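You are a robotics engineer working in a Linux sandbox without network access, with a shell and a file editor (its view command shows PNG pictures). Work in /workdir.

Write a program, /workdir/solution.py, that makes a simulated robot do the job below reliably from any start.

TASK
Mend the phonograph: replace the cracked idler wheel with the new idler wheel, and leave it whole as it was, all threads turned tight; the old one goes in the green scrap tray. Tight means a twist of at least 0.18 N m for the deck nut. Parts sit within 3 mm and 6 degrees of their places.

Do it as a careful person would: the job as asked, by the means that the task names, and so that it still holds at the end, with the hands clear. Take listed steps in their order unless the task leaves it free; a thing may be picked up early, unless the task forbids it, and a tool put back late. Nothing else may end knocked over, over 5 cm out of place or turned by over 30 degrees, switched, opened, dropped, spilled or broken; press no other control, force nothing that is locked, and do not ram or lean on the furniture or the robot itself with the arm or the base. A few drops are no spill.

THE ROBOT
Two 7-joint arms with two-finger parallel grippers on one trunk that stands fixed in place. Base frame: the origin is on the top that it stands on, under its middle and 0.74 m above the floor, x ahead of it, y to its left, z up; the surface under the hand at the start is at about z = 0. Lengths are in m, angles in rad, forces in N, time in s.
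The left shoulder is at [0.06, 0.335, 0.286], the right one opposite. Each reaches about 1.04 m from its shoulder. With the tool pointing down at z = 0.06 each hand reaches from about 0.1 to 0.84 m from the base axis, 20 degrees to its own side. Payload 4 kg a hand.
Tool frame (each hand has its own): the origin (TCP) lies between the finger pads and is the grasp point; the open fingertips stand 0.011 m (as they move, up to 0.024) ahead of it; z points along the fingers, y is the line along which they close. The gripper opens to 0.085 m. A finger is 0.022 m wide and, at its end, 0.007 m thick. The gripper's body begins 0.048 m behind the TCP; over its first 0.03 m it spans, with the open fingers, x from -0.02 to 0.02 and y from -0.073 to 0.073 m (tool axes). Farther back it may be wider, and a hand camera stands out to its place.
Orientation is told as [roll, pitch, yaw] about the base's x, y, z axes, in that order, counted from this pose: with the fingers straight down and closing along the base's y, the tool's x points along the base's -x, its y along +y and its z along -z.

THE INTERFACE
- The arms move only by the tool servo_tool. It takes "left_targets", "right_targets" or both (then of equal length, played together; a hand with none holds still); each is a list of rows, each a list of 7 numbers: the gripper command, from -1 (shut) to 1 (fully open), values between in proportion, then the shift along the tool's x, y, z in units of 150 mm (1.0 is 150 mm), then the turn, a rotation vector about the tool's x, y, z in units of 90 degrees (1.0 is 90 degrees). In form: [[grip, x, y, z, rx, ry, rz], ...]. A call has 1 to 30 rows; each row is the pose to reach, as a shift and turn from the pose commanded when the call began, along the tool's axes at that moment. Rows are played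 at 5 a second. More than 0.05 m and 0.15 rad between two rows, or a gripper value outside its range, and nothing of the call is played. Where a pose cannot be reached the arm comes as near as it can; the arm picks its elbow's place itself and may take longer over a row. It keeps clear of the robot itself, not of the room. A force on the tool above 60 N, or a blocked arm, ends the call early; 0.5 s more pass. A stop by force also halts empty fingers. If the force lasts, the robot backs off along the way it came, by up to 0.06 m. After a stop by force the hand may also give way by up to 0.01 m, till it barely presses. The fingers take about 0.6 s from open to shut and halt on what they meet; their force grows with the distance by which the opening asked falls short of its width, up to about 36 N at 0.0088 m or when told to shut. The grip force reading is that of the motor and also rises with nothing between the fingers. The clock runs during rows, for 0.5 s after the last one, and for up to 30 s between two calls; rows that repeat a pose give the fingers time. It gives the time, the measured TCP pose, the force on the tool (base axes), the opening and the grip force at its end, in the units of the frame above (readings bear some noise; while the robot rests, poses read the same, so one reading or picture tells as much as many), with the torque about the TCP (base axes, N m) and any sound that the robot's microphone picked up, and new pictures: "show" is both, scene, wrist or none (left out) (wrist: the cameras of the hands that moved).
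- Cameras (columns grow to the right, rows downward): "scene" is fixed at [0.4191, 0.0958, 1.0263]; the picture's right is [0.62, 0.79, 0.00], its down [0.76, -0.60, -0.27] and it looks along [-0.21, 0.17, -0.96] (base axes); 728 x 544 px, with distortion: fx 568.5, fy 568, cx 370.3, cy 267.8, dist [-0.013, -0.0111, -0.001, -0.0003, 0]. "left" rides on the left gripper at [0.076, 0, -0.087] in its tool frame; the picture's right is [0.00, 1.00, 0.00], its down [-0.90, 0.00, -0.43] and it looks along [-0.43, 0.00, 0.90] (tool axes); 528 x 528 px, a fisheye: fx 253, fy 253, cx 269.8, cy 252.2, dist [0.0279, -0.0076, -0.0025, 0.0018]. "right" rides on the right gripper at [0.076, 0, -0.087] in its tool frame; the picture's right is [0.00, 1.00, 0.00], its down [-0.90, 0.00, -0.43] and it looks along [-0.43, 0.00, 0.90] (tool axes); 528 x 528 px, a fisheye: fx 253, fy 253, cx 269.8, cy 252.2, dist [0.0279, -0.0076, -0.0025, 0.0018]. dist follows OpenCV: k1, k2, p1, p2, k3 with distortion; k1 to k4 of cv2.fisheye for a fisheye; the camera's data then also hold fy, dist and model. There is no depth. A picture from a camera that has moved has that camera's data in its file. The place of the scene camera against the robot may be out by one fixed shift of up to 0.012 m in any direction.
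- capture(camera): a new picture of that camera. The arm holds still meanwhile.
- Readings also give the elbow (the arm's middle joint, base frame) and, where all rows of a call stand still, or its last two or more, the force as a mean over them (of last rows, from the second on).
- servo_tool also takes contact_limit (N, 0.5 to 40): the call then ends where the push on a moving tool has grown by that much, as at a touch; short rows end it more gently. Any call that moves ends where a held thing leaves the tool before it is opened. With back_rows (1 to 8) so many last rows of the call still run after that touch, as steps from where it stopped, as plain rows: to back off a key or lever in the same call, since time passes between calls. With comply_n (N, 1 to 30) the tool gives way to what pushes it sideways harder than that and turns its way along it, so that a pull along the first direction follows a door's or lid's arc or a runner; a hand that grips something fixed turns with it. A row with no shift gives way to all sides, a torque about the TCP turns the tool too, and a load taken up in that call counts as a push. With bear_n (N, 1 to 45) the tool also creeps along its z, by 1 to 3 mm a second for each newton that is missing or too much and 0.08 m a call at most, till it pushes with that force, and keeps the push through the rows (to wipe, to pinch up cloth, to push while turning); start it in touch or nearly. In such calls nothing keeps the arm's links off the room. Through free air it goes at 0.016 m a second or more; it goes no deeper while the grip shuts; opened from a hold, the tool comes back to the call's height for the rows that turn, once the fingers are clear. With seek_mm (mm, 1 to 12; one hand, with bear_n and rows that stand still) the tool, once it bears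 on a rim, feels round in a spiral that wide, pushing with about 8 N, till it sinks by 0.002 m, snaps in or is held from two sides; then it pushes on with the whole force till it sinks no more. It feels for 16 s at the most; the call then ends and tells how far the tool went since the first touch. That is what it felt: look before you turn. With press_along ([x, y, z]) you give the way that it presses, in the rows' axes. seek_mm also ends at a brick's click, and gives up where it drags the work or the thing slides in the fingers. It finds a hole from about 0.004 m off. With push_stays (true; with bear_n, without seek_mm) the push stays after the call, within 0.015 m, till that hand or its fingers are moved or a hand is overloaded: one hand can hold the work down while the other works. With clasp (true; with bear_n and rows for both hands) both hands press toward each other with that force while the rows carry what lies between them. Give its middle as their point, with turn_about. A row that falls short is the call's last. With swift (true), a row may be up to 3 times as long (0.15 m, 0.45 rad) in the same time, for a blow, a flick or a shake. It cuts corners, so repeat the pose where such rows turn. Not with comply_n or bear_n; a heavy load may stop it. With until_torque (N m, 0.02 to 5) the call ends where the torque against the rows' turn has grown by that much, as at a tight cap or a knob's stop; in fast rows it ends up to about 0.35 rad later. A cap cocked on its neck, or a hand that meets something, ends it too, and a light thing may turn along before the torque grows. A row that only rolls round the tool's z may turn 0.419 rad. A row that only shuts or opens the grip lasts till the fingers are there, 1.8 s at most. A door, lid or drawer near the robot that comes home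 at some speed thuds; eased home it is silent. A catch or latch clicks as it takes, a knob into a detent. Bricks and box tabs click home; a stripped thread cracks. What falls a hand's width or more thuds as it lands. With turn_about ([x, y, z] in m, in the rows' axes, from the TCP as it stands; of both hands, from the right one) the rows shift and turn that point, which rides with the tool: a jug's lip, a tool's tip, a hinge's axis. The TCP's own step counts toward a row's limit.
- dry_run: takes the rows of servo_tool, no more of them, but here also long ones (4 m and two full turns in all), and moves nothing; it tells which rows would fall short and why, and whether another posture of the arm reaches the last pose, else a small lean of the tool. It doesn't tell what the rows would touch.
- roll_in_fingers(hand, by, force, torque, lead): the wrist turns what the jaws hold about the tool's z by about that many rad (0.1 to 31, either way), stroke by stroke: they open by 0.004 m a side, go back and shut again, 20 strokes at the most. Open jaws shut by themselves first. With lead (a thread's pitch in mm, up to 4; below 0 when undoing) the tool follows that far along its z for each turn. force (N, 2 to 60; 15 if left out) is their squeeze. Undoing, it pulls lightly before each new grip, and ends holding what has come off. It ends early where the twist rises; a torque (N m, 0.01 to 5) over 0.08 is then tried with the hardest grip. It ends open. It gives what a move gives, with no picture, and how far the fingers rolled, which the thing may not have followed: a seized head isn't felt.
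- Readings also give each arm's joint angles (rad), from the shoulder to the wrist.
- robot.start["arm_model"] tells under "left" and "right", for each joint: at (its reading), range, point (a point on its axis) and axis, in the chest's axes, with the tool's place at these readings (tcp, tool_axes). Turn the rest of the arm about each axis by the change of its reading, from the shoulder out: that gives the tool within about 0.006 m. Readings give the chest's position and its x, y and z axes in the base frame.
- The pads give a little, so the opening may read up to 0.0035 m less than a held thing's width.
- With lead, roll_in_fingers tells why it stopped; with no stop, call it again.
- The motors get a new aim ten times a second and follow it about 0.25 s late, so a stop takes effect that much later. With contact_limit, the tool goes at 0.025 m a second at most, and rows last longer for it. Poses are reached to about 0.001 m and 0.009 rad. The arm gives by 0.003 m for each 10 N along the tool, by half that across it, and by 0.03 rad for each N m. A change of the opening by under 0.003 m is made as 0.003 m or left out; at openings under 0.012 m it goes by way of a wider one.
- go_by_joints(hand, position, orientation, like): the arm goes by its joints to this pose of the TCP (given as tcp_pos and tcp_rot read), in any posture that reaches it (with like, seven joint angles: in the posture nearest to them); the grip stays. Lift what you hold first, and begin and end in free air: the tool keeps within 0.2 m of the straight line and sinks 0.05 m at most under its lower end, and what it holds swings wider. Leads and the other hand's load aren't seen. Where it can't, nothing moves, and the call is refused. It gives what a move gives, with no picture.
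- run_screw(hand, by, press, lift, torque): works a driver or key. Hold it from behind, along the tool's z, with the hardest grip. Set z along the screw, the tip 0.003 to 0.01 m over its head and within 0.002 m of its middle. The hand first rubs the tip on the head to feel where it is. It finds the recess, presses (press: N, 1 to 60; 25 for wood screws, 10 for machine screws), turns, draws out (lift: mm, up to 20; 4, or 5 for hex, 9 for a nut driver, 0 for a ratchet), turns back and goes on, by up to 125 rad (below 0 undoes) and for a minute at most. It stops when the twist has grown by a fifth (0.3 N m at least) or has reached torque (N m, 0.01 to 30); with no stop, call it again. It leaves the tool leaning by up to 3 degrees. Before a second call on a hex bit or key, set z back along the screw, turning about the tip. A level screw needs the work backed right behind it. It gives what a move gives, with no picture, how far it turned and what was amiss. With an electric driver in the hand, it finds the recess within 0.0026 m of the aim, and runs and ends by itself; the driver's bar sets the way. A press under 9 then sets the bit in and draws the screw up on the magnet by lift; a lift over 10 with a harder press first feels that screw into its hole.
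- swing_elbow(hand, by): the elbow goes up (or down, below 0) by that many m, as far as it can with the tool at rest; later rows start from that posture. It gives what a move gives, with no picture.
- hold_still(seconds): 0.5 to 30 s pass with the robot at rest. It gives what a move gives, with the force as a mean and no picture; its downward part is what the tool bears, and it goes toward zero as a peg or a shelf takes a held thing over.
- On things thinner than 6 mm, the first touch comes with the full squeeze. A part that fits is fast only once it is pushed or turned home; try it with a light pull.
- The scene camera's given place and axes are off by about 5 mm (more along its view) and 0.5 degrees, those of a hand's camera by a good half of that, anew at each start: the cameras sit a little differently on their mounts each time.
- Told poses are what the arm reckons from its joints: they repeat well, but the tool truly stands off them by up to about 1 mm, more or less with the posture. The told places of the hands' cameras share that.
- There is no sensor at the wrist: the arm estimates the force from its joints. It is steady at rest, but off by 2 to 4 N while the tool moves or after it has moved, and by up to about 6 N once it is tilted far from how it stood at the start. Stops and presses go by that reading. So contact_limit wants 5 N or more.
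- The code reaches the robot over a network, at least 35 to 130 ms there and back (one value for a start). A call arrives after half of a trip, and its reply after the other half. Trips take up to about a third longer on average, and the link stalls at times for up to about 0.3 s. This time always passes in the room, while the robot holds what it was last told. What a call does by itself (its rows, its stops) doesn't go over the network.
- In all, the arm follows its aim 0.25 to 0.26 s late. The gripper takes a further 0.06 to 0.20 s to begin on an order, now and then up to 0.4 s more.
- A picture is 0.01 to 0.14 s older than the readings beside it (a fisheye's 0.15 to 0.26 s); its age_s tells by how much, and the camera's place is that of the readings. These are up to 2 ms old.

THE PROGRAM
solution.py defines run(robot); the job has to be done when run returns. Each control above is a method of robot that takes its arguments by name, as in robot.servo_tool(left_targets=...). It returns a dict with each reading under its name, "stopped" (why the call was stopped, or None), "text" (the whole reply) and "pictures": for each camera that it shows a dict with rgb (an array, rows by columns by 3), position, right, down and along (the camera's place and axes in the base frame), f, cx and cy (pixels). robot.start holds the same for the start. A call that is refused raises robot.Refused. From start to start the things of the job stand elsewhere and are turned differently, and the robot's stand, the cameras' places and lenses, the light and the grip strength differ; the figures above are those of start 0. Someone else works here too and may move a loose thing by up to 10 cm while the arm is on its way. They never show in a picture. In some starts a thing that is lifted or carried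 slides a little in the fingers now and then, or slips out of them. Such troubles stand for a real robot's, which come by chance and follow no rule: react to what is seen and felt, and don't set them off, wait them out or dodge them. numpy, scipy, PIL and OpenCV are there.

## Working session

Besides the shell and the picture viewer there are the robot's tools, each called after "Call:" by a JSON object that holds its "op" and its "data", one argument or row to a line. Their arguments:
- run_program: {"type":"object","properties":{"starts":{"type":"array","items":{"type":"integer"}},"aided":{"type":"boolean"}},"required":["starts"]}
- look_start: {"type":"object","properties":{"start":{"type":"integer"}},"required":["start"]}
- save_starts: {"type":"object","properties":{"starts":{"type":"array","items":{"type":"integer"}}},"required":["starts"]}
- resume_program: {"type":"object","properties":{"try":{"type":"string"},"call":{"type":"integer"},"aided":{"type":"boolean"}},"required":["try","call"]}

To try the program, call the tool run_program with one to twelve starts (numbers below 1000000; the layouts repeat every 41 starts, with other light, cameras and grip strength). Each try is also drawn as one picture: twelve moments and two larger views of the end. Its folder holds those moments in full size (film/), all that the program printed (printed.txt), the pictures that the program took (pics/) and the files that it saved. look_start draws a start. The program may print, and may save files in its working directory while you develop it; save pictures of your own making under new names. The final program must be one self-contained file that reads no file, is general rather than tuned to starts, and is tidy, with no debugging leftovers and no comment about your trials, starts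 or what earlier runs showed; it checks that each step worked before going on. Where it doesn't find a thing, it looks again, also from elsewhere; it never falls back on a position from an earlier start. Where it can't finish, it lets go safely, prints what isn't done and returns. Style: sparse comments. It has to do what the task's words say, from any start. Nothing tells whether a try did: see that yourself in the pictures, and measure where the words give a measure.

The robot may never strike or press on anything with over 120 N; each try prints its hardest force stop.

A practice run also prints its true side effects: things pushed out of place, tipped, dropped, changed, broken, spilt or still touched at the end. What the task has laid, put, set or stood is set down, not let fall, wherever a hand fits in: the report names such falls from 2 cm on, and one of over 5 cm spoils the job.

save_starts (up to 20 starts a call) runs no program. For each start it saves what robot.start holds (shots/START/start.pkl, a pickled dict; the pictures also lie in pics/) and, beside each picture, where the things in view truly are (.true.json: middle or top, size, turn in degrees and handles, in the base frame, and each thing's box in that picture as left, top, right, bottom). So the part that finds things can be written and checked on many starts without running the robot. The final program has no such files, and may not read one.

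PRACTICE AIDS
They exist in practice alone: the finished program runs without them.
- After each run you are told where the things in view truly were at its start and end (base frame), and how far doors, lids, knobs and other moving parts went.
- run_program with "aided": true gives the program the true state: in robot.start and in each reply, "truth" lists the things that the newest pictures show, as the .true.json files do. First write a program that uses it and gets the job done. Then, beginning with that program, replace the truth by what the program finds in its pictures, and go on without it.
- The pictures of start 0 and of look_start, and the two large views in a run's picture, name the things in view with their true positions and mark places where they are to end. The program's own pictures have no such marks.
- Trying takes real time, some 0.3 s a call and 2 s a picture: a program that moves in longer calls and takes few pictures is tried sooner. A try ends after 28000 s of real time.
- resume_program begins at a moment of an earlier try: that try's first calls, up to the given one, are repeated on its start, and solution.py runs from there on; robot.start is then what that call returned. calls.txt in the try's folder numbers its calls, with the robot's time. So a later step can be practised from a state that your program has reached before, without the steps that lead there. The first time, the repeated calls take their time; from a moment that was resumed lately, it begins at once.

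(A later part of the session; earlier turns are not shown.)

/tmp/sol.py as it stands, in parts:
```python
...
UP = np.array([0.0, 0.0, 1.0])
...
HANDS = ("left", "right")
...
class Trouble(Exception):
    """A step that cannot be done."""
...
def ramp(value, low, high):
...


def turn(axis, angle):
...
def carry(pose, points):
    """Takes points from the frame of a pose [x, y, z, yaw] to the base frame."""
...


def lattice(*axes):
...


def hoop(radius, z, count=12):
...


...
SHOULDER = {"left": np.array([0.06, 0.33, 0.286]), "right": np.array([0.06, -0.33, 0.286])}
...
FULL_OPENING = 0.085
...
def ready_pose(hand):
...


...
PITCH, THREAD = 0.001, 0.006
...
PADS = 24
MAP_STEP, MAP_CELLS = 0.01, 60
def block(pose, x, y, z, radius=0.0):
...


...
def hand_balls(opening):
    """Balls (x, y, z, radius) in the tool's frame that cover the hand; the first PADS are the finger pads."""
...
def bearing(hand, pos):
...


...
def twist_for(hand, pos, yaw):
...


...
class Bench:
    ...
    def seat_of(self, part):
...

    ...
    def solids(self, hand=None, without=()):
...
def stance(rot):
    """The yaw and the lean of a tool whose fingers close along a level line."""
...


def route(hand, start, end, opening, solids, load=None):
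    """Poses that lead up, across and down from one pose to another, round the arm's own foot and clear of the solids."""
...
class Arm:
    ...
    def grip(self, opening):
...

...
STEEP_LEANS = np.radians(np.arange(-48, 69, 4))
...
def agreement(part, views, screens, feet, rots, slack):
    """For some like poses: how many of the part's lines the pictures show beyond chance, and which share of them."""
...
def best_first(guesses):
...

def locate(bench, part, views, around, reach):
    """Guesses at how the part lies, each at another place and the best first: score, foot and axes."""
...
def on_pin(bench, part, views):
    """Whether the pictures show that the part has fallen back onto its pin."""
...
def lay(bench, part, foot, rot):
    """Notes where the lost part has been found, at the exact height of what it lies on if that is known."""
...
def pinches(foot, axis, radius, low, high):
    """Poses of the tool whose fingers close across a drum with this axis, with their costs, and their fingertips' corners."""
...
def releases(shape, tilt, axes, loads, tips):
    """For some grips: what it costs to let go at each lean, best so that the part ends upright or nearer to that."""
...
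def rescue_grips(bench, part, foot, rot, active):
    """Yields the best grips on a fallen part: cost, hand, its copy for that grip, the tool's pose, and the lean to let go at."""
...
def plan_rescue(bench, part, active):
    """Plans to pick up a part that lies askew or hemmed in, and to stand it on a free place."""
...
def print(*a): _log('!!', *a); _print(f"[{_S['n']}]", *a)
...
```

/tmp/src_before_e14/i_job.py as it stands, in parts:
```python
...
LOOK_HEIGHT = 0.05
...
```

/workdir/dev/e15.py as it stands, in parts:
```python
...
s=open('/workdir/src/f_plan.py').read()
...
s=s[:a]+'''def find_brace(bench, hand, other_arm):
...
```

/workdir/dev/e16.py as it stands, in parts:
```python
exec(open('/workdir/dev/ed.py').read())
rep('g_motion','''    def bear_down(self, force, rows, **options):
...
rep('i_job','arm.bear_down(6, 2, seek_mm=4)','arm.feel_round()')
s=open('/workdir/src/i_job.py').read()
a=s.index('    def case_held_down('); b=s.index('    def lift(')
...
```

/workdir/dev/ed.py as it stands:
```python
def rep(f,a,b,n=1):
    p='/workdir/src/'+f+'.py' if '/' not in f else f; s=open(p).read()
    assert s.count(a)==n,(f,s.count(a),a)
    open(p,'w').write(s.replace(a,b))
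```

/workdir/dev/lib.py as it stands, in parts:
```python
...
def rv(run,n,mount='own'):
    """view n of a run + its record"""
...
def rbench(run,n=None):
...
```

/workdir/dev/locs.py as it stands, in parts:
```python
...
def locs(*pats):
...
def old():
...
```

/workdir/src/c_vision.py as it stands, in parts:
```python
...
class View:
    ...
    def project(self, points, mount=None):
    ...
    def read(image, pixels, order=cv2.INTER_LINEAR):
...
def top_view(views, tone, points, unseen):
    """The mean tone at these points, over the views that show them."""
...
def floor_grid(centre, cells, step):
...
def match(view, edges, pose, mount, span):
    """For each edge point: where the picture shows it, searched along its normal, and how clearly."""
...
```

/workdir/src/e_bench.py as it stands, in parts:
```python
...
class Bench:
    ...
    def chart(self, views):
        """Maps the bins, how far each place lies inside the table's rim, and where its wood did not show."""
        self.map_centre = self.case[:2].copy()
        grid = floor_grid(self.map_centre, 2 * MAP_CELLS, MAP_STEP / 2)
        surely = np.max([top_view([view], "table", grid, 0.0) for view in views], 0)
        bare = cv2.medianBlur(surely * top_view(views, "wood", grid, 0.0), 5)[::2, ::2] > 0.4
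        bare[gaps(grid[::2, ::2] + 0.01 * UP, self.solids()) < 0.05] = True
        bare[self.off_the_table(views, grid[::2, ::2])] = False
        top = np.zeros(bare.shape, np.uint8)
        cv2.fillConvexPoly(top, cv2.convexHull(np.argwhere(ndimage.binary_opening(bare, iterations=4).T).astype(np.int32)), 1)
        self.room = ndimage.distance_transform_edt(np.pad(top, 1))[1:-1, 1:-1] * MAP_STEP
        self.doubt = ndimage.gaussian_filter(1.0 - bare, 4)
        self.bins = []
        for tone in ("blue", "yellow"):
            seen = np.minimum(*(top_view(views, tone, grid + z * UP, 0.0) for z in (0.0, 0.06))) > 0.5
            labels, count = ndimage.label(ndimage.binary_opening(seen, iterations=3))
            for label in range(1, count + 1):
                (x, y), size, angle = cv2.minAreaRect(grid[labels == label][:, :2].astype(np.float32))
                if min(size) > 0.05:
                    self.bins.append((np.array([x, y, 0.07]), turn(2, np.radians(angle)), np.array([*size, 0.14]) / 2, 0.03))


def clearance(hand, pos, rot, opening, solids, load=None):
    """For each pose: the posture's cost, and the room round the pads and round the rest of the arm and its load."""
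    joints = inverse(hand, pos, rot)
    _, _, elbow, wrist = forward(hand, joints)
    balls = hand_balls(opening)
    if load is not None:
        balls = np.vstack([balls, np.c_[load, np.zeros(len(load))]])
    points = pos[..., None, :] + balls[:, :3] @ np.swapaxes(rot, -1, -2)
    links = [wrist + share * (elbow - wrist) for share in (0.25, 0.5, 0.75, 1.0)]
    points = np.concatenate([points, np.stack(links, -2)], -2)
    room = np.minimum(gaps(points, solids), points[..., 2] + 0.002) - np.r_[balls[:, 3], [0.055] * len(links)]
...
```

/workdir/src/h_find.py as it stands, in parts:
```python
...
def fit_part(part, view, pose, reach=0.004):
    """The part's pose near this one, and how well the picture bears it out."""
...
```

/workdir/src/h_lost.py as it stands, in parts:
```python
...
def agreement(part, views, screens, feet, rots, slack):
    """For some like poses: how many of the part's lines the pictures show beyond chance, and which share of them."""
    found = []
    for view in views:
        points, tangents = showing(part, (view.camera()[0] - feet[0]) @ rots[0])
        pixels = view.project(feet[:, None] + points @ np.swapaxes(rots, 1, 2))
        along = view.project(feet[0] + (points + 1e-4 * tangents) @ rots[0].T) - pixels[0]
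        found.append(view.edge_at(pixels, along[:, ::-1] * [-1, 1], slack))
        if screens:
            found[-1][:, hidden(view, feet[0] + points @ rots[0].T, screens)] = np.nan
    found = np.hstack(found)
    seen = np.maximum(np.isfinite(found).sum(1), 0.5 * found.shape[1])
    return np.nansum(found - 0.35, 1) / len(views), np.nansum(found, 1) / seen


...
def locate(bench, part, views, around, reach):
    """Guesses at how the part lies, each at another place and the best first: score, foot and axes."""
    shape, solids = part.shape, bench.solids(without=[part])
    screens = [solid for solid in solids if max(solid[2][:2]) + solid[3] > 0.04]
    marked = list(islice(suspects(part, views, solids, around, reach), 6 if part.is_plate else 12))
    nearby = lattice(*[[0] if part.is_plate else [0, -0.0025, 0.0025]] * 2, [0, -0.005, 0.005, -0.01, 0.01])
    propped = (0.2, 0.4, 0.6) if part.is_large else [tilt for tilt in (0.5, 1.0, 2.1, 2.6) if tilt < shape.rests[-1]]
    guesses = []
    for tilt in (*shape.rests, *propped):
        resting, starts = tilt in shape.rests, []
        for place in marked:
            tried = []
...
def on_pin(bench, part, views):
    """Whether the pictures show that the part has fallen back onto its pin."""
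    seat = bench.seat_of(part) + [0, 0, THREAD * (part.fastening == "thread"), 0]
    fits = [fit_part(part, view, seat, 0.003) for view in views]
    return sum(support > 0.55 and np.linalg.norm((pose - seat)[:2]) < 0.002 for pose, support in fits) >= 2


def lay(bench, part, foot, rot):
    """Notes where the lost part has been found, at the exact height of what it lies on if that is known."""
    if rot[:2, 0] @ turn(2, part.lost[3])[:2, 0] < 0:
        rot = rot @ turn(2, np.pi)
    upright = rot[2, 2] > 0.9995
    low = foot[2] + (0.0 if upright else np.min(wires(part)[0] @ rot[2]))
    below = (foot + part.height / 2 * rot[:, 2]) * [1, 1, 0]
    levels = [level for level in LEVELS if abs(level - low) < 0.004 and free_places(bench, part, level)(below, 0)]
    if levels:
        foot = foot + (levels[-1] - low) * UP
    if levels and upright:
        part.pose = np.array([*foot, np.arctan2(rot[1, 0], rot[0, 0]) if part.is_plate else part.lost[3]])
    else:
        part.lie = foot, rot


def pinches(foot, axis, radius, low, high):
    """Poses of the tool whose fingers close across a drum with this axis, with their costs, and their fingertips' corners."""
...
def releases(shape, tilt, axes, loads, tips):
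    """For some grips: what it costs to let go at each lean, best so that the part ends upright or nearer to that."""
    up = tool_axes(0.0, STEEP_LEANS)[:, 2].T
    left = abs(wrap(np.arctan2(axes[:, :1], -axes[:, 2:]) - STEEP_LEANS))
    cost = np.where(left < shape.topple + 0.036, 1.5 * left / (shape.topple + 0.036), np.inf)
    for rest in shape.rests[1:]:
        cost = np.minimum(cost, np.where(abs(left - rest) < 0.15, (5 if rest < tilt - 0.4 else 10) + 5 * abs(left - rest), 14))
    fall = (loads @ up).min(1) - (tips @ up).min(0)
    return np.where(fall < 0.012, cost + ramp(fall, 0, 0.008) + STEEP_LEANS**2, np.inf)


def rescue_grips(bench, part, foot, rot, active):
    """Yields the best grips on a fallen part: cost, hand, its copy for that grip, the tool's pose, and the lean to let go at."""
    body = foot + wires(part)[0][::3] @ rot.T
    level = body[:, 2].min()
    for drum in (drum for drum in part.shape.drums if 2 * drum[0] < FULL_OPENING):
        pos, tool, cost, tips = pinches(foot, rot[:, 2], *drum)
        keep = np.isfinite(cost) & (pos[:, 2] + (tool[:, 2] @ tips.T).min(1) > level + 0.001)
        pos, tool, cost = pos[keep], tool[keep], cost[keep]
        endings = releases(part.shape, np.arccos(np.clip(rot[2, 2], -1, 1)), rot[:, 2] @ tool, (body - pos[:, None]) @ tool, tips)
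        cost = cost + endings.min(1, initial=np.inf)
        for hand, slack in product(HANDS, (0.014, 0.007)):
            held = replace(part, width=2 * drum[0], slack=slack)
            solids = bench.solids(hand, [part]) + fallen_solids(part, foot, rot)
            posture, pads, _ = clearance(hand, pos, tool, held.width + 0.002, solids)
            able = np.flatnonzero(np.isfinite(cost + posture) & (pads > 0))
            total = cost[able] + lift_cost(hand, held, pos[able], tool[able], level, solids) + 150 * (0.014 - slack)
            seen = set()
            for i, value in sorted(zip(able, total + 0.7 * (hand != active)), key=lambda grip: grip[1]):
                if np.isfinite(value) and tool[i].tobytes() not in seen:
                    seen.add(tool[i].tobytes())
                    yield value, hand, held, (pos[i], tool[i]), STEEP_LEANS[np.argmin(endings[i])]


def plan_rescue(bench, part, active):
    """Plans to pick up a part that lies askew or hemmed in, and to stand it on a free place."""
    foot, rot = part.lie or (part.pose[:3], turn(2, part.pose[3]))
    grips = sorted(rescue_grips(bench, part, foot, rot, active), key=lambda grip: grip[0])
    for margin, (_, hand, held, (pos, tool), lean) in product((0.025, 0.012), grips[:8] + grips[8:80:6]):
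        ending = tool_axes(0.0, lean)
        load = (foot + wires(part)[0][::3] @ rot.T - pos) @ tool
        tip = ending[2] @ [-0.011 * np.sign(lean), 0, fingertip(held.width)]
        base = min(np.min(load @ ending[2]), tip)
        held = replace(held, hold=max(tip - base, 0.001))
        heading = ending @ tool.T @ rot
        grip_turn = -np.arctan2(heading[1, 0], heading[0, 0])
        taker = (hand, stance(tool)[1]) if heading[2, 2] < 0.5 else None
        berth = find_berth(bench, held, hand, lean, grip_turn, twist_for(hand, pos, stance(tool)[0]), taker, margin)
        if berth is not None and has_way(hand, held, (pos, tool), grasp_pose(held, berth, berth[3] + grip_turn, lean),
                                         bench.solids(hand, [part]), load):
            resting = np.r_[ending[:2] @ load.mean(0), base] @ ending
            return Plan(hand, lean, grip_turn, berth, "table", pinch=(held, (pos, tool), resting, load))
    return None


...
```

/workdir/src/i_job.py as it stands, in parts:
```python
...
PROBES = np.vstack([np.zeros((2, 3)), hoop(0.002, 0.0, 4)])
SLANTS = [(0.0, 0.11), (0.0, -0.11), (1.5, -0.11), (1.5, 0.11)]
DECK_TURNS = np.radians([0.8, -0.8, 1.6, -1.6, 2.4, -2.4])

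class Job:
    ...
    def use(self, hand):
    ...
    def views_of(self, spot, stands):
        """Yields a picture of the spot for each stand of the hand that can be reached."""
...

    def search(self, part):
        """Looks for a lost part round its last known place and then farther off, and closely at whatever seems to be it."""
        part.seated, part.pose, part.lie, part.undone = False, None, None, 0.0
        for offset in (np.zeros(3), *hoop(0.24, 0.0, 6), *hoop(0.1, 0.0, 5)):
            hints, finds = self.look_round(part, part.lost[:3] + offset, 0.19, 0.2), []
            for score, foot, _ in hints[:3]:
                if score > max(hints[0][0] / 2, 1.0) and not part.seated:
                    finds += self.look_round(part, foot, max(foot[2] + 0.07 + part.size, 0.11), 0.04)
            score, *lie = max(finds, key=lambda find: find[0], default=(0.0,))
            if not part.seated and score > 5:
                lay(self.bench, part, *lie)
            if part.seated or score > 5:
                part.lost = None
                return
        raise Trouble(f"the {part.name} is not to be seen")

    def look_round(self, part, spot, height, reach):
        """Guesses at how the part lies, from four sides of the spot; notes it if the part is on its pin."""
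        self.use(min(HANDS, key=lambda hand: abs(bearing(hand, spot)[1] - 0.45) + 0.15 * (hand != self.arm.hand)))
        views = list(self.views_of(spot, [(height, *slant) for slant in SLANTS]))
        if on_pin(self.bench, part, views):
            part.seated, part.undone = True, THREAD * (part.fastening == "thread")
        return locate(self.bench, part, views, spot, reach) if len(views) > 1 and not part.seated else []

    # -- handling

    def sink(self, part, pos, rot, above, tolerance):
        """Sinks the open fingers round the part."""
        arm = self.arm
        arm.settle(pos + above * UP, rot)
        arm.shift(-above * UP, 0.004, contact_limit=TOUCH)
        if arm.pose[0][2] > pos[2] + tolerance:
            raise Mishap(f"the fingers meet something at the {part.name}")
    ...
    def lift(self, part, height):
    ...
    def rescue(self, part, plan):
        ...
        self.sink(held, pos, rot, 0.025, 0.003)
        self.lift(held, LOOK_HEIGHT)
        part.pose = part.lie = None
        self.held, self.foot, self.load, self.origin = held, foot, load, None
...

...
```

```bash
cd /workdir && cat src/h_find.py | sed -n 1,76p; sed -n 86,130p src/c_vision.py; cat > /tmp/t.py <<'E'
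import sys; sys.argv=['x','old']
g={'__name__':'x'}; exec(open('/workdir/dev/locs.py').read(),g); globals().update(g)
cs=[]
for f in sorted(glob.glob('/workdir/runs/02[789]*/log.txt')):
    for l in open(f):
        if l.startswith('## ONPIN'):
            m=re.match(r'## ONPIN (.*?) (\[.*?\]) (.*)',l); cs.append(dict(run=f.split('/')[-2],name=m[1],ns=eval(m[2]),tag='ONPIN '+m[3]))
cs+=[dict(c,tag='old') for c in old() if c['reach']>0.1]+[dict(c,tag='') for c in locs('027*','028*','029*') if c['reach']>0.1]
for c in cs:
    b=rbench(c['run'],c['ns'][0]); part=b.parts[c['name']]; part.seated,part.pose=False,None
    vs=[rv(c['run'],n) for n in c['ns']]; seat=b.seat_of(part)+[0,0,THREAD*(part.fastening=='thread'),0]
    if c.get('centre') is not None: c['tag']+=' TRUE' if np.linalg.norm(c['centre'][:2]-seat[:2])<0.004 else ''
    sup=[fit_part(part,v,seat,0.003)[1] for v in vs]
    feet=seat[:3]+lattice([0,-0.001,0.001],[0,-0.001,0.001],[0,-0.001,0.001,0.002,0.003])
    sc,sh=agreement(part,vs,[s for s in b.solids(without=[part]) if max(s[2][:2])+s[3]>0.04],feet,turn(2,seat[3])[None],1)
    ring=seat[:3]+hoop(0.75*part.shape.drums[0][0],part.shape.drums[0][2]-0.002)
    tone=[float(np.mean(v.read(v.tone(part.shape.tone).astype(np.float32),v.project(ring)))) for v in vs]
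    if max(sup)>0.35 or 'TRUE' in c['tag'] or sh.max()>0.35: print(c['run'][1:],c['ns'][0],f"{c['name']:12s}",np.round(sup,2),'agree',round(sc.max(),1),round(sh.max(),2),'tone',np.round(tone,1),c['tag'])
E
python /tmp/t.py 2>&1 | tail -50
```

```text
# ---------------------------------------------------------------- finding the things


def best_sweep(views, pattern, centre, reach, step, yaws, least, allowed=None):
    pose, score = max((sweep([view], pattern, centre, reach, step, yaws, allowed) for view in views), key=lambda hit: hit[1])
    return pose if score >= least else None


def find_leaflet(bench, views):
    def faces_case(places, yaw):
        return (bench.case[:2] - places[..., :2]) @ [np.sin(yaw), -np.cos(yaw)] > 0.15

    yaws = bench.case[3] + np.radians(np.arange(-60, 61, 3))
    pose, score = sweep(views, LEAFLET_PATTERN, bench.case, 0.65, 0.008, yaws, faces_case)
    return pose if score > 0.6 else None


def find_tray(views, centre, reach):
    return best_sweep(views, TRAY_PATTERN, centre, reach, 0.004, ALL_YAWS[:23], 0.72)


def fit_case(bench, view, pose):
    """The case's pose near this one, or None if the picture does not bear it out."""
    edges = bench.case_edges()
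    for start in (pose, None):
        if start is None:
            start = snap(view, edges, pose, 0.018, 0.0015, np.radians(np.arange(-5, 6)))
        fitted, _, support = refine([view], edges, start, [0.003, 0.003, 0, 0.015], spans=(4, 2.5, 1.5))
        if support > 0.5:
            return fitted
    return None


def fit_part(part, view, pose, reach=0.004):
    """The part's pose near this one, and how well the picture bears it out."""
    turns = np.radians(np.arange(-4, 5)) if part.is_plate else (0.0,)
    pose = snap(view, part.edges, pose, reach, 0.0007, turns)
    pose, _, support = refine([view], part.edges, pose, [0.002, 0.002, 0, 0.02 * part.is_plate])
    shown = len(facing(view, part.edges, pose)[0]) / len(part.edges)
    return pose, support * ramp(shown, 0.2, 0.45)


def fit_held(part, view, pose):
    """Likewise for a part in the fingers, where it may have slid down."""
    fits = [refine([view], part.edges, pose - [0, 0, drop, 0], [0.0003, 0.0003, 0.002, 0.02 * part.is_plate])
            for drop in (0.0, 0.003, 0.006)]
    pose, _, support = max(fits, key=lambda fit: fit[2])
    return pose, support


def free_places(bench, part, level):
    """A test for sweep: whether the part could lie there at this height, apart from the other parts."""
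    solids = bench.solids(without=[part])

    def allowed(places, _):
        lies = gaps(places + (level + 0.002) * UP, solids) > -0.001
        if level > 0:
            lies &= gaps(places + (level - 0.002) * UP, solids) < 0.001
        return lies

    return allowed


def seek_part(bench, part, view, around, reach):
    """Where the picture shows the upright part within reach of a pose and at its level, or None."""
    step, level = 0.005 if part.is_large else 0.002, around[2]
    yaws = around[3] + ALL_YAWS[23:68] if part.is_plate else (around[3],)
    pattern = [(tone, points + level * UP) for tone, points in (part.pattern[:-1] if level else part.pattern)]
    allowed = free_places(bench, part, level)
    guess = best_sweep([view], pattern, around, reach, step, yaws, 0.4, allowed)
    if guess is None:
        return None
    pose, support = fit_part(part, view, guess + [0, 0, level, 0], min(4 * step, 0.015))
    return pose if support > 0.5 and allowed(pose[:3] * [1, 1, 0], 0) else None


        return self.read(self.free, pixels, cv2.INTER_NEAREST) > 0

    def tone(self, name):
        """How much each pixel is of this colour, from 0 to 1. The table's wood sets the white and the light."""
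        if self.tones is None:
            red, light, blue = np.moveaxis(np.log(cv2.GaussianBlur(self.rgb, (0, 0), 0.6) + 4), -1, 0)
            warmth, tint = red - blue, 2 * light - red - blue
            table = self.project(lattice(np.linspace(0, 0.65, 66), np.linspace(-0.6, 0.6, 121), [0.0]))
            w, t, g = (self.read(m, table)[self.sees(table)] for m in (warmth, tint, light))
            woody = (w > 0.2) & (w < 0.8) & (abs(t - 0.03) < 0.13)
            if woody.sum() > 30:
                woody &= w > np.percentile(w[woody], 80) - 0.12
                usual = [np.median(m[woody]) for m in (w, t, g)]
            else:
                usual = [0.45, 0.03, 4.9]
            warmth, tint, light = warmth - usual[0], tint - usual[1], light - usual[2]
            untinted = ramp(abs(tint), 0.25, 0.12)
            plain = ramp(warmth, -0.12, -0.24) * untinted
            self.tones = {
                "wood": ramp(warmth, -0.22, -0.12) * ramp(warmth, 0.45, 0.3) * ramp(abs(tint), 0.16, 0.09),
                "table": ramp(warmth, -0.15, -0.07) * ramp(warmth, 0.4, 0.25) * ramp(abs(tint), 0.16, 0.09),
                "plain": plain,
                "pale": plain * ramp(light, -0.05, 0.25),
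                "dark": ramp(light, -0.1, -0.5) * ramp(warmth, 0.0, -0.15),
                "red": ramp(tint, -0.2, -0.4) * ramp(warmth, -0.1, 0.1),
                "green": ramp(tint, 0.3, 0.6) * ramp(warmth, -0.05, -0.25),
                "yellow": ramp(tint, 0.1, 0.25) * ramp(warmth, -0.2, 0.0),
                "blue": ramp(warmth, -0.75, -1.0),
            }
        if name.startswith("not "):
            return 1 - self.tones[name[4:]]
        return self.tones[name]

    def edge_at(self, pixels, normals, slack):
        """How clearly an edge with this normal shows within slack of each pixel, from 0 to 1; NaN where it is hidden."""
        if not self.lines:
            smooth = np.log(cv2.GaussianBlur(self.rgb, (0, 0), 0.9) + 30)
            self.lines[1] = np.maximum(ridges(smooth), ridges(smooth - smooth.mean(-1, keepdims=True)))
        if slack not in self.lines:
            self.lines[slack] = cv2.blur(cv2.dilate(self.lines[1], np.ones((slack, slack))), (slack, slack))
        way = np.round(np.arctan2(normals[..., 1], normals[..., 0]) * 8 / np.pi) % 8
        stacked = pixels + np.multiply.outer(way, [0, len(self.rgb)])
        return np.where(self.sees(pixels), self.read(self.lines[slack], stacked), np.nan)


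29_start117 199 keeper cap   [0.93 0.71 0.57 0.64] agree -1.2 0.32 tone [0.1 0.2 0.4 0. ] ONPIN (array([ 0.38,  0.08,  0.02, -0.63]), 86)
29_start117 329 keeper cap   [0.57 0.   0.5  0.61] agree -2.2 0.28 tone [0.8 0.8 0.6 0.8] ONPIN (array([ 0.41, -0.02, -0.  , -1.64]), 86)
29_start119 206 keeper cap   [0.89 0.86 0.82 0.86] agree 3.5 0.43 tone [1. 1. 1. 1.] ONPIN (array([0.4 , 0.2 , 0.04, 3.12]), 0)
25_start100 169 deck plate   [0.44 0.55 0.29 0.  ] agree -4.7 0.26 tone [0.5 0.7 0.5 0. ] old
25_start101 231 front nut    [0.93 1.   0.63 0.35] agree 11.8 0.61 tone [1.  1.  0.3 0. ] old TRUE
25_start101 304 keeper cap   [0.86 0.89 0.46 0.39] agree 0.1 0.35 tone [1. 1. 1. 1.] old TRUE
25_start102 126 platter      [0.96 0.95 0.99 0.96] agree 16.5 0.54 tone [1. 1. 1. 1.] old TRUE
25_start102 240 deck plate   [0.48 0.34 0.5  0.52] agree -10.2 0.25 tone [0.4 0.3 0.7 0.7] old
25_start103 67 adaptor ring [0.35 0.38 0.43 0.4 ] agree -1.5 0.32 tone [1.  0.9 0.7 1. ] old
25_start104 55 spindle cap  [0.   0.5  0.28 0.  ] agree -2.7 0.27 tone [1.  0.9 0.6 0.6] old
25_start108 191 deck plate   [0.29 0.47 0.38 0.26] agree -10.2 0.27 tone [0.  0.1 0.4 0.1] old
25_start108 229 keeper cap   [0.78 0.54 0.86 0.93] agree 1.0 0.38 tone [0.3 0.  0.4 0.3] old
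25_start110 172 deck plate   [0.47 0.77 0.   0.22] agree -4.0 0.3 tone [0.6 0.  0.  0.2] old
25_start111 181 deck plate   [0.68 0.77 0.27 0.64] agree 1.1 0.32 tone [0.6 0.  0.  0.1] old
28_start112 278 deck plate   [0.   0.6  0.63 0.26] agree -2.5 0.29 tone [0.  0.2 0.5 0.3] 
28_start115 215 keeper cap   [0.93 0.5  0.93 0.5 ] agree -1.6 0.31 tone [0.2 0.  0.  0.2] 
29_start117 218 keeper cap   [0.5  0.5  0.39 0.57] agree -3.3 0.27 tone [0.3 0.9 0.3 0.3] 
29_start117 243 keeper cap   [0.84 0.68 1.   0.61] agree -3.8 0.26 tone [0.  0.5 0.4 0.6] 
29_start117 321 keeper cap   [0.93 0.   0.29 0.46] agree -4.2 0.22 tone [0.4 0.2 0.8 0.6] 
29_start117 344 keeper cap   [0.5  0.57 0.54 0.54] agree -2.7 0.29 tone [0.4 0.8 0.5 0.5] 
29_start118 145 rear nut     [0.39 0.3  0.   0.  ] agree -6.4 0.16 tone [0. 0. 0. 0.] 
29_start119 49 spindle cap  [0.36 0.67 0.   0.  ] agree -2.1 0.25 tone [0.5 0.8 1.  0.7] 
29_start120 50 spindle cap  [0.65 0.38 0.36 0.33] agree -4.0 0.23 tone [0.4 0.4 0.4 0.7] 
29_start120 77 spindle cap  [0.   0.43 0.63 0.  ] agree -0.7 0.14 tone [1.  0.4 0.4 0. ] 
29_start120 106 spindle cap  [0.   0.36 0.36 0.33] agree -4.8 0.2 tone [0.6 0.6 0.4 0.6] 
29_start120 386 keeper cap   [0.75 0.89 0.86 0.54] agree -2.4 0.29 tone [0.6 0.1 0.4 0.5] 
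29_start120 412 keeper cap   [0.61 0.5  0.   0.  ] agree -2.0 0.24 tone [0.8 0.6 0.  0.3] 
29_start120 735 spindle cap  [0.46 0.33 0.36 0.36] agree -5.5 0.21 tone [0.6 0.6 0.4 0.6] 
29_start122 265 keeper cap   [0.52 0.48 0.45 0.61] agree -4.9 0.23 tone [0.5 1.  0.4 0.5] 
```

```bash
cd /workdir && python - <<'E'
exec(open('/workdir/dev/ed.py').read())
rep('e_bench', """                    self.bins.append((np.array([x, y, 0.07]), turn(2, np.radians(angle)), np.array([*size, 0.14]) / 2, 0.03))
""", """                    self.bins.append((np.array([x, y, 0.07]), turn(2, np.radians(angle)), np.array([*size, 0.14]) / 2, 0.03))
        self.bins += self.walls()

    def walls(self):
        \"\"\"Four solids that stand for whatever lies beyond the table's top and the arms' own room.\"\"\"
        top, yaw = floor_grid(self.map_centre, MAP_CELLS, MAP_STEP)[self.room > 0], self.case[3]
        if self.leaflet is not None:
            yaw = self.leaflet[3]
            top = top[(top - self.leaflet[:3]) @ turn(2, yaw)[:, 1] < 0.06]
        free = np.vstack([top, *(pos + hoop(0.16, 0.0) for hand in HANDS for pos in (SHOULDER[hand], ready_pose(hand)[0]))])
        return [block(np.array([0, 0, 0, way]), np.max(free @ turn(2, way)[:, 0]) + np.array([0.05, 0.6]), (-1.5, 1.5), (0, 1.5))
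                for way in yaw + np.arange(4) * np.pi / 2]
""")
rep('h_lost', """    return np.nansum(found - 0.35, 1) / len(views), np.nansum(found, 1) / seen
""", """    return np.nansum(found - 0.35, 1) / seen * found.shape[1] / len(views), np.nansum(found, 1) / seen
""")
rep('h_lost', """    fits = [fit_part(part, view, seat, 0.003) for view in views]
    return sum(support > 0.55 and np.linalg.norm((pose - seat)[:2]) < 0.002 for pose, support in fits) >= 2
""", """    tone, points = part.pattern[0]
    fits = [fit_part(part, view, seat, 0.003) for view in views if top_view([view], tone, carry(seat, points), 1.0).mean() > 0.85]
    return sum(support > 0.55 and np.linalg.norm((pose - seat)[:2]) < 0.002 for pose, support in fits) >= 2
""")
E
sed -n 131,146p src/c_vision.py; cat > /tmp/t2.py <<'E'
s=open('/tmp/t.py').read()
s=s.replace("    if max(sup)>0.35","    tone=[float(top_view([v],part.pattern[0][0],carry(seat,part.pattern[0][1]),1.0).mean()) for v in vs]; c['tag']+=' => '+str(on_pin(b,part,vs))\n    if max(sup)>0.5")
exec(s)
E
python /tmp/t2.py 2>&1 | tail -50; head -30 dev/p1.py
```

```text
def top_view(views, tone, points, unseen):
    """The mean tone at these points, over the views that show them."""
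    total, count = 0.05 * unseen, 0.05
    for view in views:
        pixels = view.project(points)
        seen = view.sees(pixels)
        total, count = total + seen * view.read(view.tone(tone), pixels), count + seen
    return (total / count).astype(np.float32)


def floor_grid(centre, cells, step):
    axis = np.arange(-cells, cells + 1) * step
    return (lattice(axis, axis, [0.0]) + [*centre[:2], 0]).reshape(len(axis), len(axis), 3)


def sweep(views, pattern, centre, reach, step, yaws=(0.0,), allowed=None):
29_start117 199 keeper cap   [0.93 0.71 0.57 0.64] agree -1.2 0.32 tone [0.1 0.3 0.3 0. ] ONPIN (array([ 0.38,  0.08,  0.02, -0.63]), 86) => False
29_start117 329 keeper cap   [0.57 0.   0.5  0.61] agree -3.0 0.28 tone [0.9 1.  0.2 0.6] ONPIN (array([ 0.41, -0.02, -0.  , -1.64]), 86) => False
29_start119 206 keeper cap   [0.89 0.86 0.82 0.86] agree 3.5 0.43 tone [1. 1. 1. 1.] ONPIN (array([0.4 , 0.2 , 0.04, 3.12]), 0) => True
25_start100 169 deck plate   [0.44 0.55 0.29 0.  ] agree -9.4 0.26 tone [0.9 1.  0.9 1. ] old => False
25_start101 231 front nut    [0.93 1.   0.63 0.35] agree 11.8 0.61 tone [1.  1.  0.2 0. ] old TRUE => True
25_start101 304 keeper cap   [0.86 0.89 0.46 0.39] agree 0.1 0.35 tone [1. 1. 1. 1.] old TRUE => True
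25_start102 126 platter      [0.96 0.95 0.99 0.96] agree 16.7 0.54 tone [1. 1. 1. 1.] old TRUE => True
25_start102 240 deck plate   [0.48 0.34 0.5  0.52] agree -14.7 0.25 tone [1. 1. 1. 1.] old => False
25_start108 229 keeper cap   [0.78 0.54 0.86 0.93] agree 1.0 0.38 tone [0.1 0.1 0.1 0.1] old => False
25_start110 172 deck plate   [0.47 0.77 0.   0.22] agree -7.2 0.3 tone [1.  1.  1.  0.9] old => False
25_start111 181 deck plate   [0.68 0.77 0.27 0.64] agree 2.1 0.32 tone [1. 1. 1. 1.] old => False
28_start112 278 deck plate   [0.   0.6  0.63 0.26] agree -5.0 0.29 tone [1. 1. 1. 1.]  => False
28_start115 215 keeper cap   [0.93 0.5  0.93 0.5 ] agree -1.6 0.31 tone [0.1 0.  0.1 0.4]  => False
29_start117 218 keeper cap   [0.5  0.5  0.39 0.57] agree -3.3 0.27 tone [0.4 0.8 0.3 0.5]  => False
29_start117 243 keeper cap   [0.84 0.68 1.   0.61] agree -4.1 0.26 tone [0.1 0.8 0.4 0.2]  => False
29_start117 321 keeper cap   [0.93 0.   0.29 0.46] agree -5.5 0.22 tone [0.1 1.  0.9 0.6]  => False
29_start117 344 keeper cap   [0.5  0.57 0.54 0.54] agree -2.7 0.29 tone [0.2 0.8 0.4 0.5]  => False
29_start119 49 spindle cap  [0.36 0.67 0.   0.  ] agree -4.1 0.25 tone [0.5 0.8 1.  1. ]  => False
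29_start120 50 spindle cap  [0.65 0.38 0.36 0.33] agree -4.7 0.23 tone [0.9 0.6 0.7 0.4]  => False
29_start120 77 spindle cap  [0.   0.43 0.63 0.  ] agree -1.4 0.14 tone [1.  0.9 0.9 1. ]  => False
29_start120 386 keeper cap   [0.75 0.89 0.86 0.54] agree -2.4 0.29 tone [0.2 0.  0.3 0.4]  => False
29_start120 412 keeper cap   [0.61 0.5  0.   0.  ] agree -3.9 0.24 tone [0.5 0.6 1.  1. ]  => False
29_start122 265 keeper cap   [0.52 0.48 0.45 0.61] agree -4.9 0.23 tone [0.1 0.9 0.5 0.4]  => False
exec(open('dev/lib.py').read())
import os
def mkbench(s):
    w=world(s); b=Bench(); b.case=np.r_[w['c'],0,w['yaw']]; b.tray=np.r_[w['tray'],0,w['tray_yaw']]; b.parts['new wheel'].pose=np.r_[w['new'],0,0.3]
    if w['leaf']: b.leaflet=np.r_[w['leaf']['centre'][:2],0,np.radians(w['leaf']['yaw'])]
    if not os.path.exists(f'dev/map{s}.pkl'):
        b.chart(startviews(s)); pickle.dump((b.map_centre,b.room,b.doubt,b.bins,b.leaflet),open(f'dev/map{s}.pkl','wb'))
    b.map_centre,b.room,b.doubt,b.bins,b.leaflet=pickle.load(open(f'dev/map{s}.pkl','rb'))
    return b
OFF=["spindle cap","adaptor ring","platter","rear nut","front nut","deck plate","keeper cap"]
SEQ=[(n,'table') for n in OFF]+[('old wheel','tray'),('new wheel','seat')]+[(n,'seat') for n in OFF[::-1]]
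def ready(h): return np.array([.36,.24*(1 if h=='left' else -1),.47]),tool_axes(-np.pi/2*(1 if h=='left' else -1),0)
def draw(b,s):
    g=floor_grid(b.case,180,.01/3); im=np.zeros(g.shape,np.uint8); im[...,1]+=(90*(b.look_up(b.room,g)>.005)).astype(np.uint8); im[gaps(g+.002*UP,b.solids())<0]=(255,0,0); im[gaps(g+.2*UP,b.solids())<0]=(255,0,255)
    im=np.ascontiguousarray(im[::-1,::-1]); cv2.putText(im,str(s),(5,25),0,0.8,(0,255,255),2); return im
def sim(s):
    b=mkbench(s); t0=time.time(); active=min(HANDS,key=lambda h:abs(bearing(h,b.case)[1]-.45)); at=ready(active); out=[]; im=None; worst=0
    try:
        for n in ('deck plate','platter'):
            p=b.parts[n]; p.berth=choose(b,p,'table',active,[q for q in b.parts.values() if q.seated and q.seat[2]>p.seat[2]]).target
        for n,goal in SEQ:
            p=b.parts[n]
            for tries in range(4):
                t1=time.time(); plan=choose(b,p,goal,active); worst=max(worst,time.time()-t1)
                if plan.hand!=active:
                    if route(active,at,ready(active),.03,b.solids(active)) is None: out.append('!READY')
                    active=plan.hand; at=ready(active)
                pose=b.pose_of(p); g=grasp_pose(p,pose,pose[3]+plan.turn,plan.lean); e=grasp_pose(p,plan.target,plan.target[3]+plan.turn,plan.lean)
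                tag=''
                if p.fastening=='thread':
```

```bash
cd /workdir && python - <<'E'
exec(open('/workdir/dev/ed.py').read())
s=open('src/i_job.py').read()
a=s.index('    def search(self, part):'); b=s.index('    # -- handling')
s=s[:a]+'''    def search(self, part):
        """Looks for a lost part round its last known place and then farther off, and closely at whatever seems to be it."""
        bench, best = self.bench, (0.0,)
        part.seated, part.pose, part.lie, part.undone = False, None, None, 0.0
        for spot in part.lost[:3] + SEARCH_SPOTS:
            views = self.look_round(spot, 0.19, SLANTS[:4])
            hints = locate(bench, part, views, spot, 0.2)[:3]
            elsewhere = hints and hints[0][0] > SURE and np.linalg.norm(hints[0][1] - bench.seat_of(part)[:3]) > 0.009
            if not elsewhere and on_pin(bench, part, views):
                part.seated, part.undone, part.lost = True, THREAD * (part.fastening == "thread"), None
                return
            for score, foot, _ in hints:
                if score > max(hints[0][0] / 2, 1.0):
                    views = self.look_round(foot, max(foot[2] + 0.07 + part.size, 0.11), SLANTS)
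                    best = best_first([best, *locate(bench, part, views, foot, 0.04)])[0]
            if best[0] > SURE:
                break
        if best[0] < SURE / 2:
            raise Trouble(f"the {part.name} is not to be seen")
        lay(bench, part, *best[1:])

    def look_round(self, spot, height, slants):
        self.use(min(HANDS, key=lambda hand: abs(bearing(hand, spot)[1] - 0.45) + 0.15 * (hand != self.arm.hand)))
        return list(self.views_of(spot, [(height, *slant) for slant in slants]))

'''+s[b:]
open('src/i_job.py','w').write(s)
rep('i_job', "SLANTS = [(0.0, 0.11), (0.0, -0.11), (1.5, -0.11), (1.5, 0.11)]\n", """SLANTS = [(1.5, 0.11), (1.5, -0.11), (0.0, -0.11), (0.0, 0.11), (-1.5, 0.11), (-1.5, -0.11)]
SEARCH_SPOTS = np.vstack([np.zeros(3), hoop(0.24, 0.0, 6), hoop(0.1, 0.0, 5)])
SURE = 5.0
""")
rep('h_lost', """    shape, solids = part.shape, bench.solids(without=[part])
""", """    if len(views) < 2:
        return []
    shape, solids = part.shape, bench.solids(without=[part])
""")
rep('h_lost', """        part.lie = foot, rot

""", """        part.lie = foot, rot
    part.lost = None

""")
rep('h_lost', """    level = body[:, 2].min()
    for drum in (drum for drum in part.shape.drums if 2 * drum[0] < FULL_OPENING):
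        pos, tool, cost, tips = pinches(foot, rot[:, 2], *drum)
""", """    level, middle = body[:, 2].min(), (body.min(0) + body.max(0)) / 2
    bulk = middle * [1, 1, 0], UP, np.linalg.norm((body - middle)[:, :2], axis=1).max(), level, middle[2]
    for base, axis, radius, low, high in [(foot, rot[:, 2], *drum) for drum in part.shape.drums] + [bulk]:
        if 2 * radius > FULL_OPENING:
            continue
        pos, tool, cost, tips = pinches(base, axis, radius, low, high)
""")
rep('h_lost', """        endings = releases(part.shape, np.arccos(np.clip(rot[2, 2], -1, 1)), rot[:, 2] @ tool, (body - pos[:, None]) @ tool, tips)
        cost = cost + endings.min(1, initial=np.inf)
""", """        endings = releases(part.shape, np.arccos(np.clip(rot[2, 2], -1, 1)), axis @ tool, (body - pos[:, None]) @ tool, tips)
        cost = cost + endings.min(1, initial=np.inf) + 11 * (axis is UP)  # a grip on its bulk only brings it into the open
""")
rep('h_lost', "replace(part, width=2 * drum[0], slack=slack)", "replace(part, width=2 * radius, slack=slack)")
rep('h_lost', "product((0.025, 0.012), grips[:8] + grips[8:80:6])", "product((0.06, 0.025, 0.012), grips[:8] + grips[8::len(grips) // 14 + 1])")
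rep('h_lost', "taker = (hand, stance(tool)[1]) if heading[2, 2] < 0.5 else None", "taker = (hand, -0.6) if heading[2, 2] < 0.5 else None")
rep('i_job', """        self.lift(held, LOOK_HEIGHT)
""", """        self.arm.grip(0.0)
        if self.arm.width > 0.006:
            held.width = float(self.arm.width)
        self.lift(held, LOOK_HEIGHT)
""")
E
cat > /tmp/t.py <<'E'
exec(open('/workdir/dev/lib.py').read())
for run,ns,p,name,act in (('029_start117',[352,354,356,358],[0.406,-0.021,0.008],'keeper cap','left'),('029_start118',[241,243,245,247],[0.477,0.276,0.012],'rear nut','left'),('029_start118',[120,123,125,127],[0.477,0.276,0.012],'rear nut','left'),('029_start116',[339,341,343,345],[0.131,0.1814,0.0138],'front nut','right'),('029_start116',[399,401,403,405],[0.136,0.175,0.0138],'front nut','right')):
    b=rbench(run,ns[0]); b.bins+=b.walls(); part=b.parts[name]; part.seated,part.pose=False,None; part.lost=np.zeros(4)
    vs=[rv(run,n) for n in ns]
    s,foot,rot=locate(b,part,vs,np.array(p),0.04)[0]; lay(b,part,foot,rot); foot,rot=part.lie
    print(name,round(s,1),'foot',(foot-b.case[:3])@turn(2,b.case[3])*1e3,'axis',rot[:,2]@turn(2,b.case[3]))
    g=sorted(rescue_grips(b,part,foot,rot,act),key=lambda g:g[0]); print(len(g))
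    for x in g[:6]: print('  ',round(x[0],1),x[1],round(x[2].width,4),x[2].slack,np.degrees(stance(x[3][1])),round(np.degrees(x[4])))
    t=time.time(); r=plan_rescue(b,part,act); print(r and (r.hand,r.pinch[0].width,np.degrees(stance(r.pinch[1][1])),np.degrees(r.lean),r.target),time.time()-t)
print([(np.round(w[0]+w[1][:,0]*-w[2][0],2)) for w in b.walls()])
E
python /tmp/t.py; sed -n 30,60p dev/p1.py
```

```text
keeper cap 8.6 foot [ -5.42 147.15   7.84] axis [-1.    0.04  0.  ]
332
   8.8 left 0.0158 0.007 [-173.9  -24. ] 36
   9.4 right 0.0158 0.007 [-173.9  -24. ] 36
   13.3 left 0.0184 0.014 [112.5   0. ] 0
   13.4 left 0.0184 0.014 [112.5   4. ] 4
   13.4 left 0.0184 0.014 [90.  0.] 0
   13.4 left 0.0184 0.014 [112.5   8. ] 8
('left', 0.0158, array([-173.9,  -24. ]), np.float64(36.0), array([ 0.64,  0.15,  0.  , -2.29])) 1.2649354934692383
rear nut 8.5 foot [  42.77 -114.66   12.58] axis [-0.76 -0.65  0.  ]
12
   14.9 left 0.0291 0.014 [-112.5  -12. ] -12
   15.6 left 0.0291 0.014 [-112.5  -20. ] -20
   15.7 left 0.0291 0.014 [-112.5  -16. ] -16
   15.9 left 0.0291 0.007 [-112.5  -12. ] -12
   16.6 left 0.0291 0.007 [-112.5  -20. ] -20
   16.7 left 0.0291 0.007 [-112.5  -16. ] -16
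('left', np.float64(0.02913174118128473), array([-112.5,  -12. ]), np.float64(-12.000000000000002), array([ 0.58,  0.3 ,  0.  , -1.29])) 2.1850781440734863
rear nut 6.9 foot [  42.79 -114.68   12.54] axis [-0.77 -0.64  0.  ]
12
   15.9 left 0.0278 0.014 [-112.5  -20. ] -20
   16.0 left 0.0278 0.014 [-112.5  -16. ] -16
   16.1 left 0.0278 0.014 [-112.5  -12. ] -12
   16.9 left 0.0278 0.007 [-112.5  -20. ] -20
   17.0 left 0.0278 0.007 [-112.5  -16. ] -16
   17.2 left 0.0278 0.007 [-112.5  -12. ] -12
('left', np.float64(0.02782085730839068), array([-112.5,  -20. ]), np.float64(-20.0), array([ 0.58,  0.3 ,  0.  , -1.31])) 1.8048076629638672
front nut 17.3 foot [ 174.05 -104.29   15.  ] axis [ 0.  0. -1.]
245
   9.8 right 0.0252 0.014 [ 22.5 -20. ] 68
   9.9 right 0.0252 0.014 [ 22.5 -16. ] 68
   10.2 right 0.0252 0.014 [ 45. -20.] 68
   10.5 right 0.0252 0.014 [-135.  -16.] 68
   10.8 right 0.0252 0.007 [ 22.5 -20. ] 68
   10.8 right 0.0252 0.014 [ 45. -16.] 68
('right', 0.0252, array([-112.5,    8. ]), np.float64(8.0), array([ 0.18,  0.09,  0.  , -0.12])) 23.118345737457275
front nut 15.1 foot [178.85 -97.91  15.  ] axis [ 0.  0. -1.]
201
   10.1 right 0.0252 0.014 [ 45. -20.] 68
   10.9 right 0.0252 0.014 [ 45. -16.] 68
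   10.9 left 0.0252 0.014 [ 90. -48.] 40
   11.0 right 0.0252 0.014 [ 45. -32.] 56
   11.2 right 0.0252 0.007 [ 45. -20.] 68
   11.2 right 0.0252 0.014 [ 45. -28.] 60
('left', 0.0252, array([ 90., -48.]), np.float64(40.0), array([ 0.24, -0.15,  0.  , -4.43])) 9.31250286102295
[array([-0.04, -0.53,  0.75]), array([ 0.63, -0.04,  0.75]), array([0.07, 0.95, 0.75]), array([-0.26,  0.02,  0.75])]
                if p.fastening=='thread':
                    if p.seated:
                        lo,hi,c=stroke_range(b,active,p,plan.lean); g=grasp_pose(p,pose,hi,plan.lean); tag=f'[{(hi-lo)/np.pi*180:.0f}]'
                    if plan.goal=='seat':
                        lo,hi,c=stroke_range(b,active,p,plan.lean); e=grasp_pose(p,plan.target,hi,plan.lean); tag=f'[{(hi-lo)/np.pi*180:.0f}]'
                look=(g[0]+.05*UP,g[1])
                if route(active,at,look,p.opening,b.solids(active)) is None: tag+='!GO'
                load=(carry(pose,p.outline())-g[0])@g[1]
                if route(active,(g[0]+.03*UP,g[1]),(e[0]+.03*UP,e[1]),p.width,b.solids(active,[p]),load) is None: tag+='!CARRY'
                at=(e[0]+.05*UP,e[1]); p.seated=plan.goal=='seat'; p.pose=plan.target; p.berth=None
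                out.append(f"{n[0]+n.split()[-1][0]}{active[0].upper()}{'' if plan.lean==0 else round(np.degrees(plan.lean))}{tag}{'*' if plan.goal!=goal else ''}")
                if plan.goal==goal: break
            else: out.append('!LOOP')
            if n=='old wheel': im=draw(b,s)
    except Trouble as ex: out.append('!!'+str(ex))
    print(s,' '.join(out),f'{time.time()-t0:.0f}s {worst:.1f}',flush=True)
    return im if im is not None else draw(b,s)
if __name__=='__main__':
    S=[int(a) for a in sys.argv[1:]] or range(41)
    T=[sim(s) for s in S]
    while len(T)%4: T.append(0*T[0])
    for k in range(0,len(T),12): save(f'p{S[k]}',np.vstack([np.hstack(T[i:i+4]) for i in range(k,min(k+12,len(T)),4)]))
```

```bash
cd /workdir && python - <<'E'
exec(open('/workdir/dev/ed.py').read())
rep('h_lost', """    fall = (loads @ up).min(1) - (tips @ up).min(0)
    return np.where(fall < 0.012, cost + ramp(fall, 0, 0.008) + STEEP_LEANS**2, np.inf)
""", """    load, balls = (loads @ up).min(1), hand_balls(0.04)[PADS:]
    fall, hand = load - (tips @ up).min(0), (balls[:, :3] @ up - balls[:, 3:]).min(0)
    able = (fall < 0.012) & (hand > load - np.maximum(fall, 0) + 0.002)
    return np.where(able, cost + ramp(fall, 0, 0.008) + STEEP_LEANS**2, np.inf)
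""")
rep('h_lost', """    for margin, (_, hand, held, (pos, tool), lean) in product((0.06, 0.025, 0.012), grips[:8] + grips[8::len(grips) // 14 + 1]):
""", """    tries = product(grips[:8] + grips[8::len(grips) // 20 + 1], (0.06, 0.025, 0.012))
    for (_, hand, held, (pos, tool), lean), margin in sorted(tries, key=lambda pair: pair[0][0] - 50 * pair[1]):
""")
E
python /tmp/t.py | tail -19
```

```text
front nut 17.3 foot [ 174.05 -104.29   15.  ] axis [ 0.  0. -1.]
245
   9.9 right 0.0252 0.014 [ 22.5 -20. ] 64
   10.3 right 0.0252 0.014 [ 45. -20.] 64
   11.0 right 0.0252 0.007 [ 22.5 -20. ] 64
   11.2 right 0.0252 0.014 [ 45. -32.] 56
   11.3 right 0.0252 0.014 [ 22.5 -28. ] 60
   11.3 right 0.0252 0.007 [ 45. -20.] 64
('right', 0.0252, array([-135.,   20.]), np.float64(20.0), array([ 0.28,  0.06,  0.  , -0.48])) 50.15299677848816
front nut 15.1 foot [178.85 -97.91  15.  ] axis [ 0.  0. -1.]
201
   10.2 right 0.0252 0.014 [ 45. -20.] 64
   10.9 left 0.0252 0.014 [ 90. -48.] 40
   11.0 right 0.0252 0.014 [ 45. -32.] 56
   11.2 right 0.0252 0.014 [ 45. -28.] 60
   11.3 right 0.0252 0.007 [ 45. -20.] 64
   11.5 right 0.0252 0.014 [ 45. -24.] 64
('left', 0.0252, array([ 90., -48.]), np.float64(40.0), array([ 0.24, -0.15,  0.  , -4.43])) 7.539110422134399
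[array([-0.04, -0.53,  0.75]), array([ 0.63, -0.04,  0.75]), array([0.07, 0.95, 0.75]), array([-0.26,  0.02,  0.75])]
```

```bash
cd /workdir && cat > /tmp/t3.py <<'E'
exec(open('/workdir/dev/lib.py').read())
run,ns,p,name,act=('029_start116',[339,341,343,345],[0.131,0.1814,0.0138],'front nut','right')
b=rbench(run,ns[0]); b.bins+=b.walls(); part=b.parts[name]; part.seated,part.pose=False,None; part.lost=np.zeros(4)
vs=[rv(run,n) for n in ns]
s,foot,rot=locate(b,part,vs,np.array(p),0.04)[0]; lay(b,part,foot,rot); foot,rot=part.lie
fb,hw=find_berth,has_way
def find_berth(*a):
    t=time.time(); r=fb(*a); print('berth',a[2],round(np.degrees(a[3])),'hold',round(a[1].hold,4),'tw',round(a[5],1),a[6],a[7],r,round(time.time()-t,1)); return r
def has_way(hand, part, start, end, solids, load):
    r=hw(hand, part, start, end, solids, load); print('   way',r,route(hand,ready_pose(hand),(start[0]+0.05*UP,start[1]),part.opening,solids) is not None,twist_for(hand,end[0],stance(end[1])[0])); return r
plan_rescue(b,part,act)
E
python /tmp/t3.py | head -50
```

```text
berth right 64 hold 0.001 tw -2.1 ('right', -0.6) 0.06 None 2.0
berth right 64 hold 0.001 tw -2.5 ('right', -0.6) 0.06 None 2.0
berth right 64 hold 0.001 tw -2.1 ('right', -0.6) 0.06 None 2.0
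berth right 56 hold 0.001 tw -2.5 ('right', -0.6) 0.06 None 2.0
berth right 60 hold 0.001 tw -2.1 ('right', -0.6) 0.06 None 1.9
berth right 64 hold 0.001 tw -2.5 ('right', -0.6) 0.06 None 2.0
berth right 60 hold 0.001 tw -2.5 ('right', -0.6) 0.06 None 1.9
berth right 56 hold 0.001 tw -2.1 ('right', -0.6) 0.06 None 1.9
berth right 60 hold 0.001 tw -2.5 ('right', -0.6) 0.06 None 2.0
berth right 64 hold 0.001 tw -2.1 ('right', -0.6) 0.025 None 2.0
berth right 64 hold 0.001 tw -2.5 ('right', -0.6) 0.025 None 2.0
berth right 60 hold 0.001 tw -2.1 ('right', -0.6) 0.06 None 2.0
berth right 64 hold 0.001 tw -2.1 ('right', -0.6) 0.012 None 2.0
berth left 56 hold 0.001 tw 1.2 ('left', -0.6) 0.06 None 2.0
berth right 64 hold 0.001 tw -2.5 ('right', -0.6) 0.012 None 2.0
berth right 64 hold 0.001 tw -2.1 ('right', -0.6) 0.025 None 2.0
berth left 52 hold 0.001 tw 0.8 ('left', -0.6) 0.06 None 2.0
berth right 56 hold 0.001 tw -2.5 ('right', -0.6) 0.025 None 1.9
berth right 60 hold 0.001 tw -2.1 ('right', -0.6) 0.025 None 1.9
berth right 64 hold 0.001 tw -2.5 ('right', -0.6) 0.025 None 2.0
berth right 60 hold 0.001 tw -2.5 ('right', -0.6) 0.025 None 1.9
berth right 56 hold 0.001 tw -2.1 ('right', -0.6) 0.025 None 1.9
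berth right 60 hold 0.001 tw -2.5 ('right', -0.6) 0.025 None 2.0
berth right 20 hold 0.0012 tw 0.7 ('right', -0.6) 0.06 [ 0.28  0.06  0.   -0.48] 0.2
   way True True 0.7545753096774317
```

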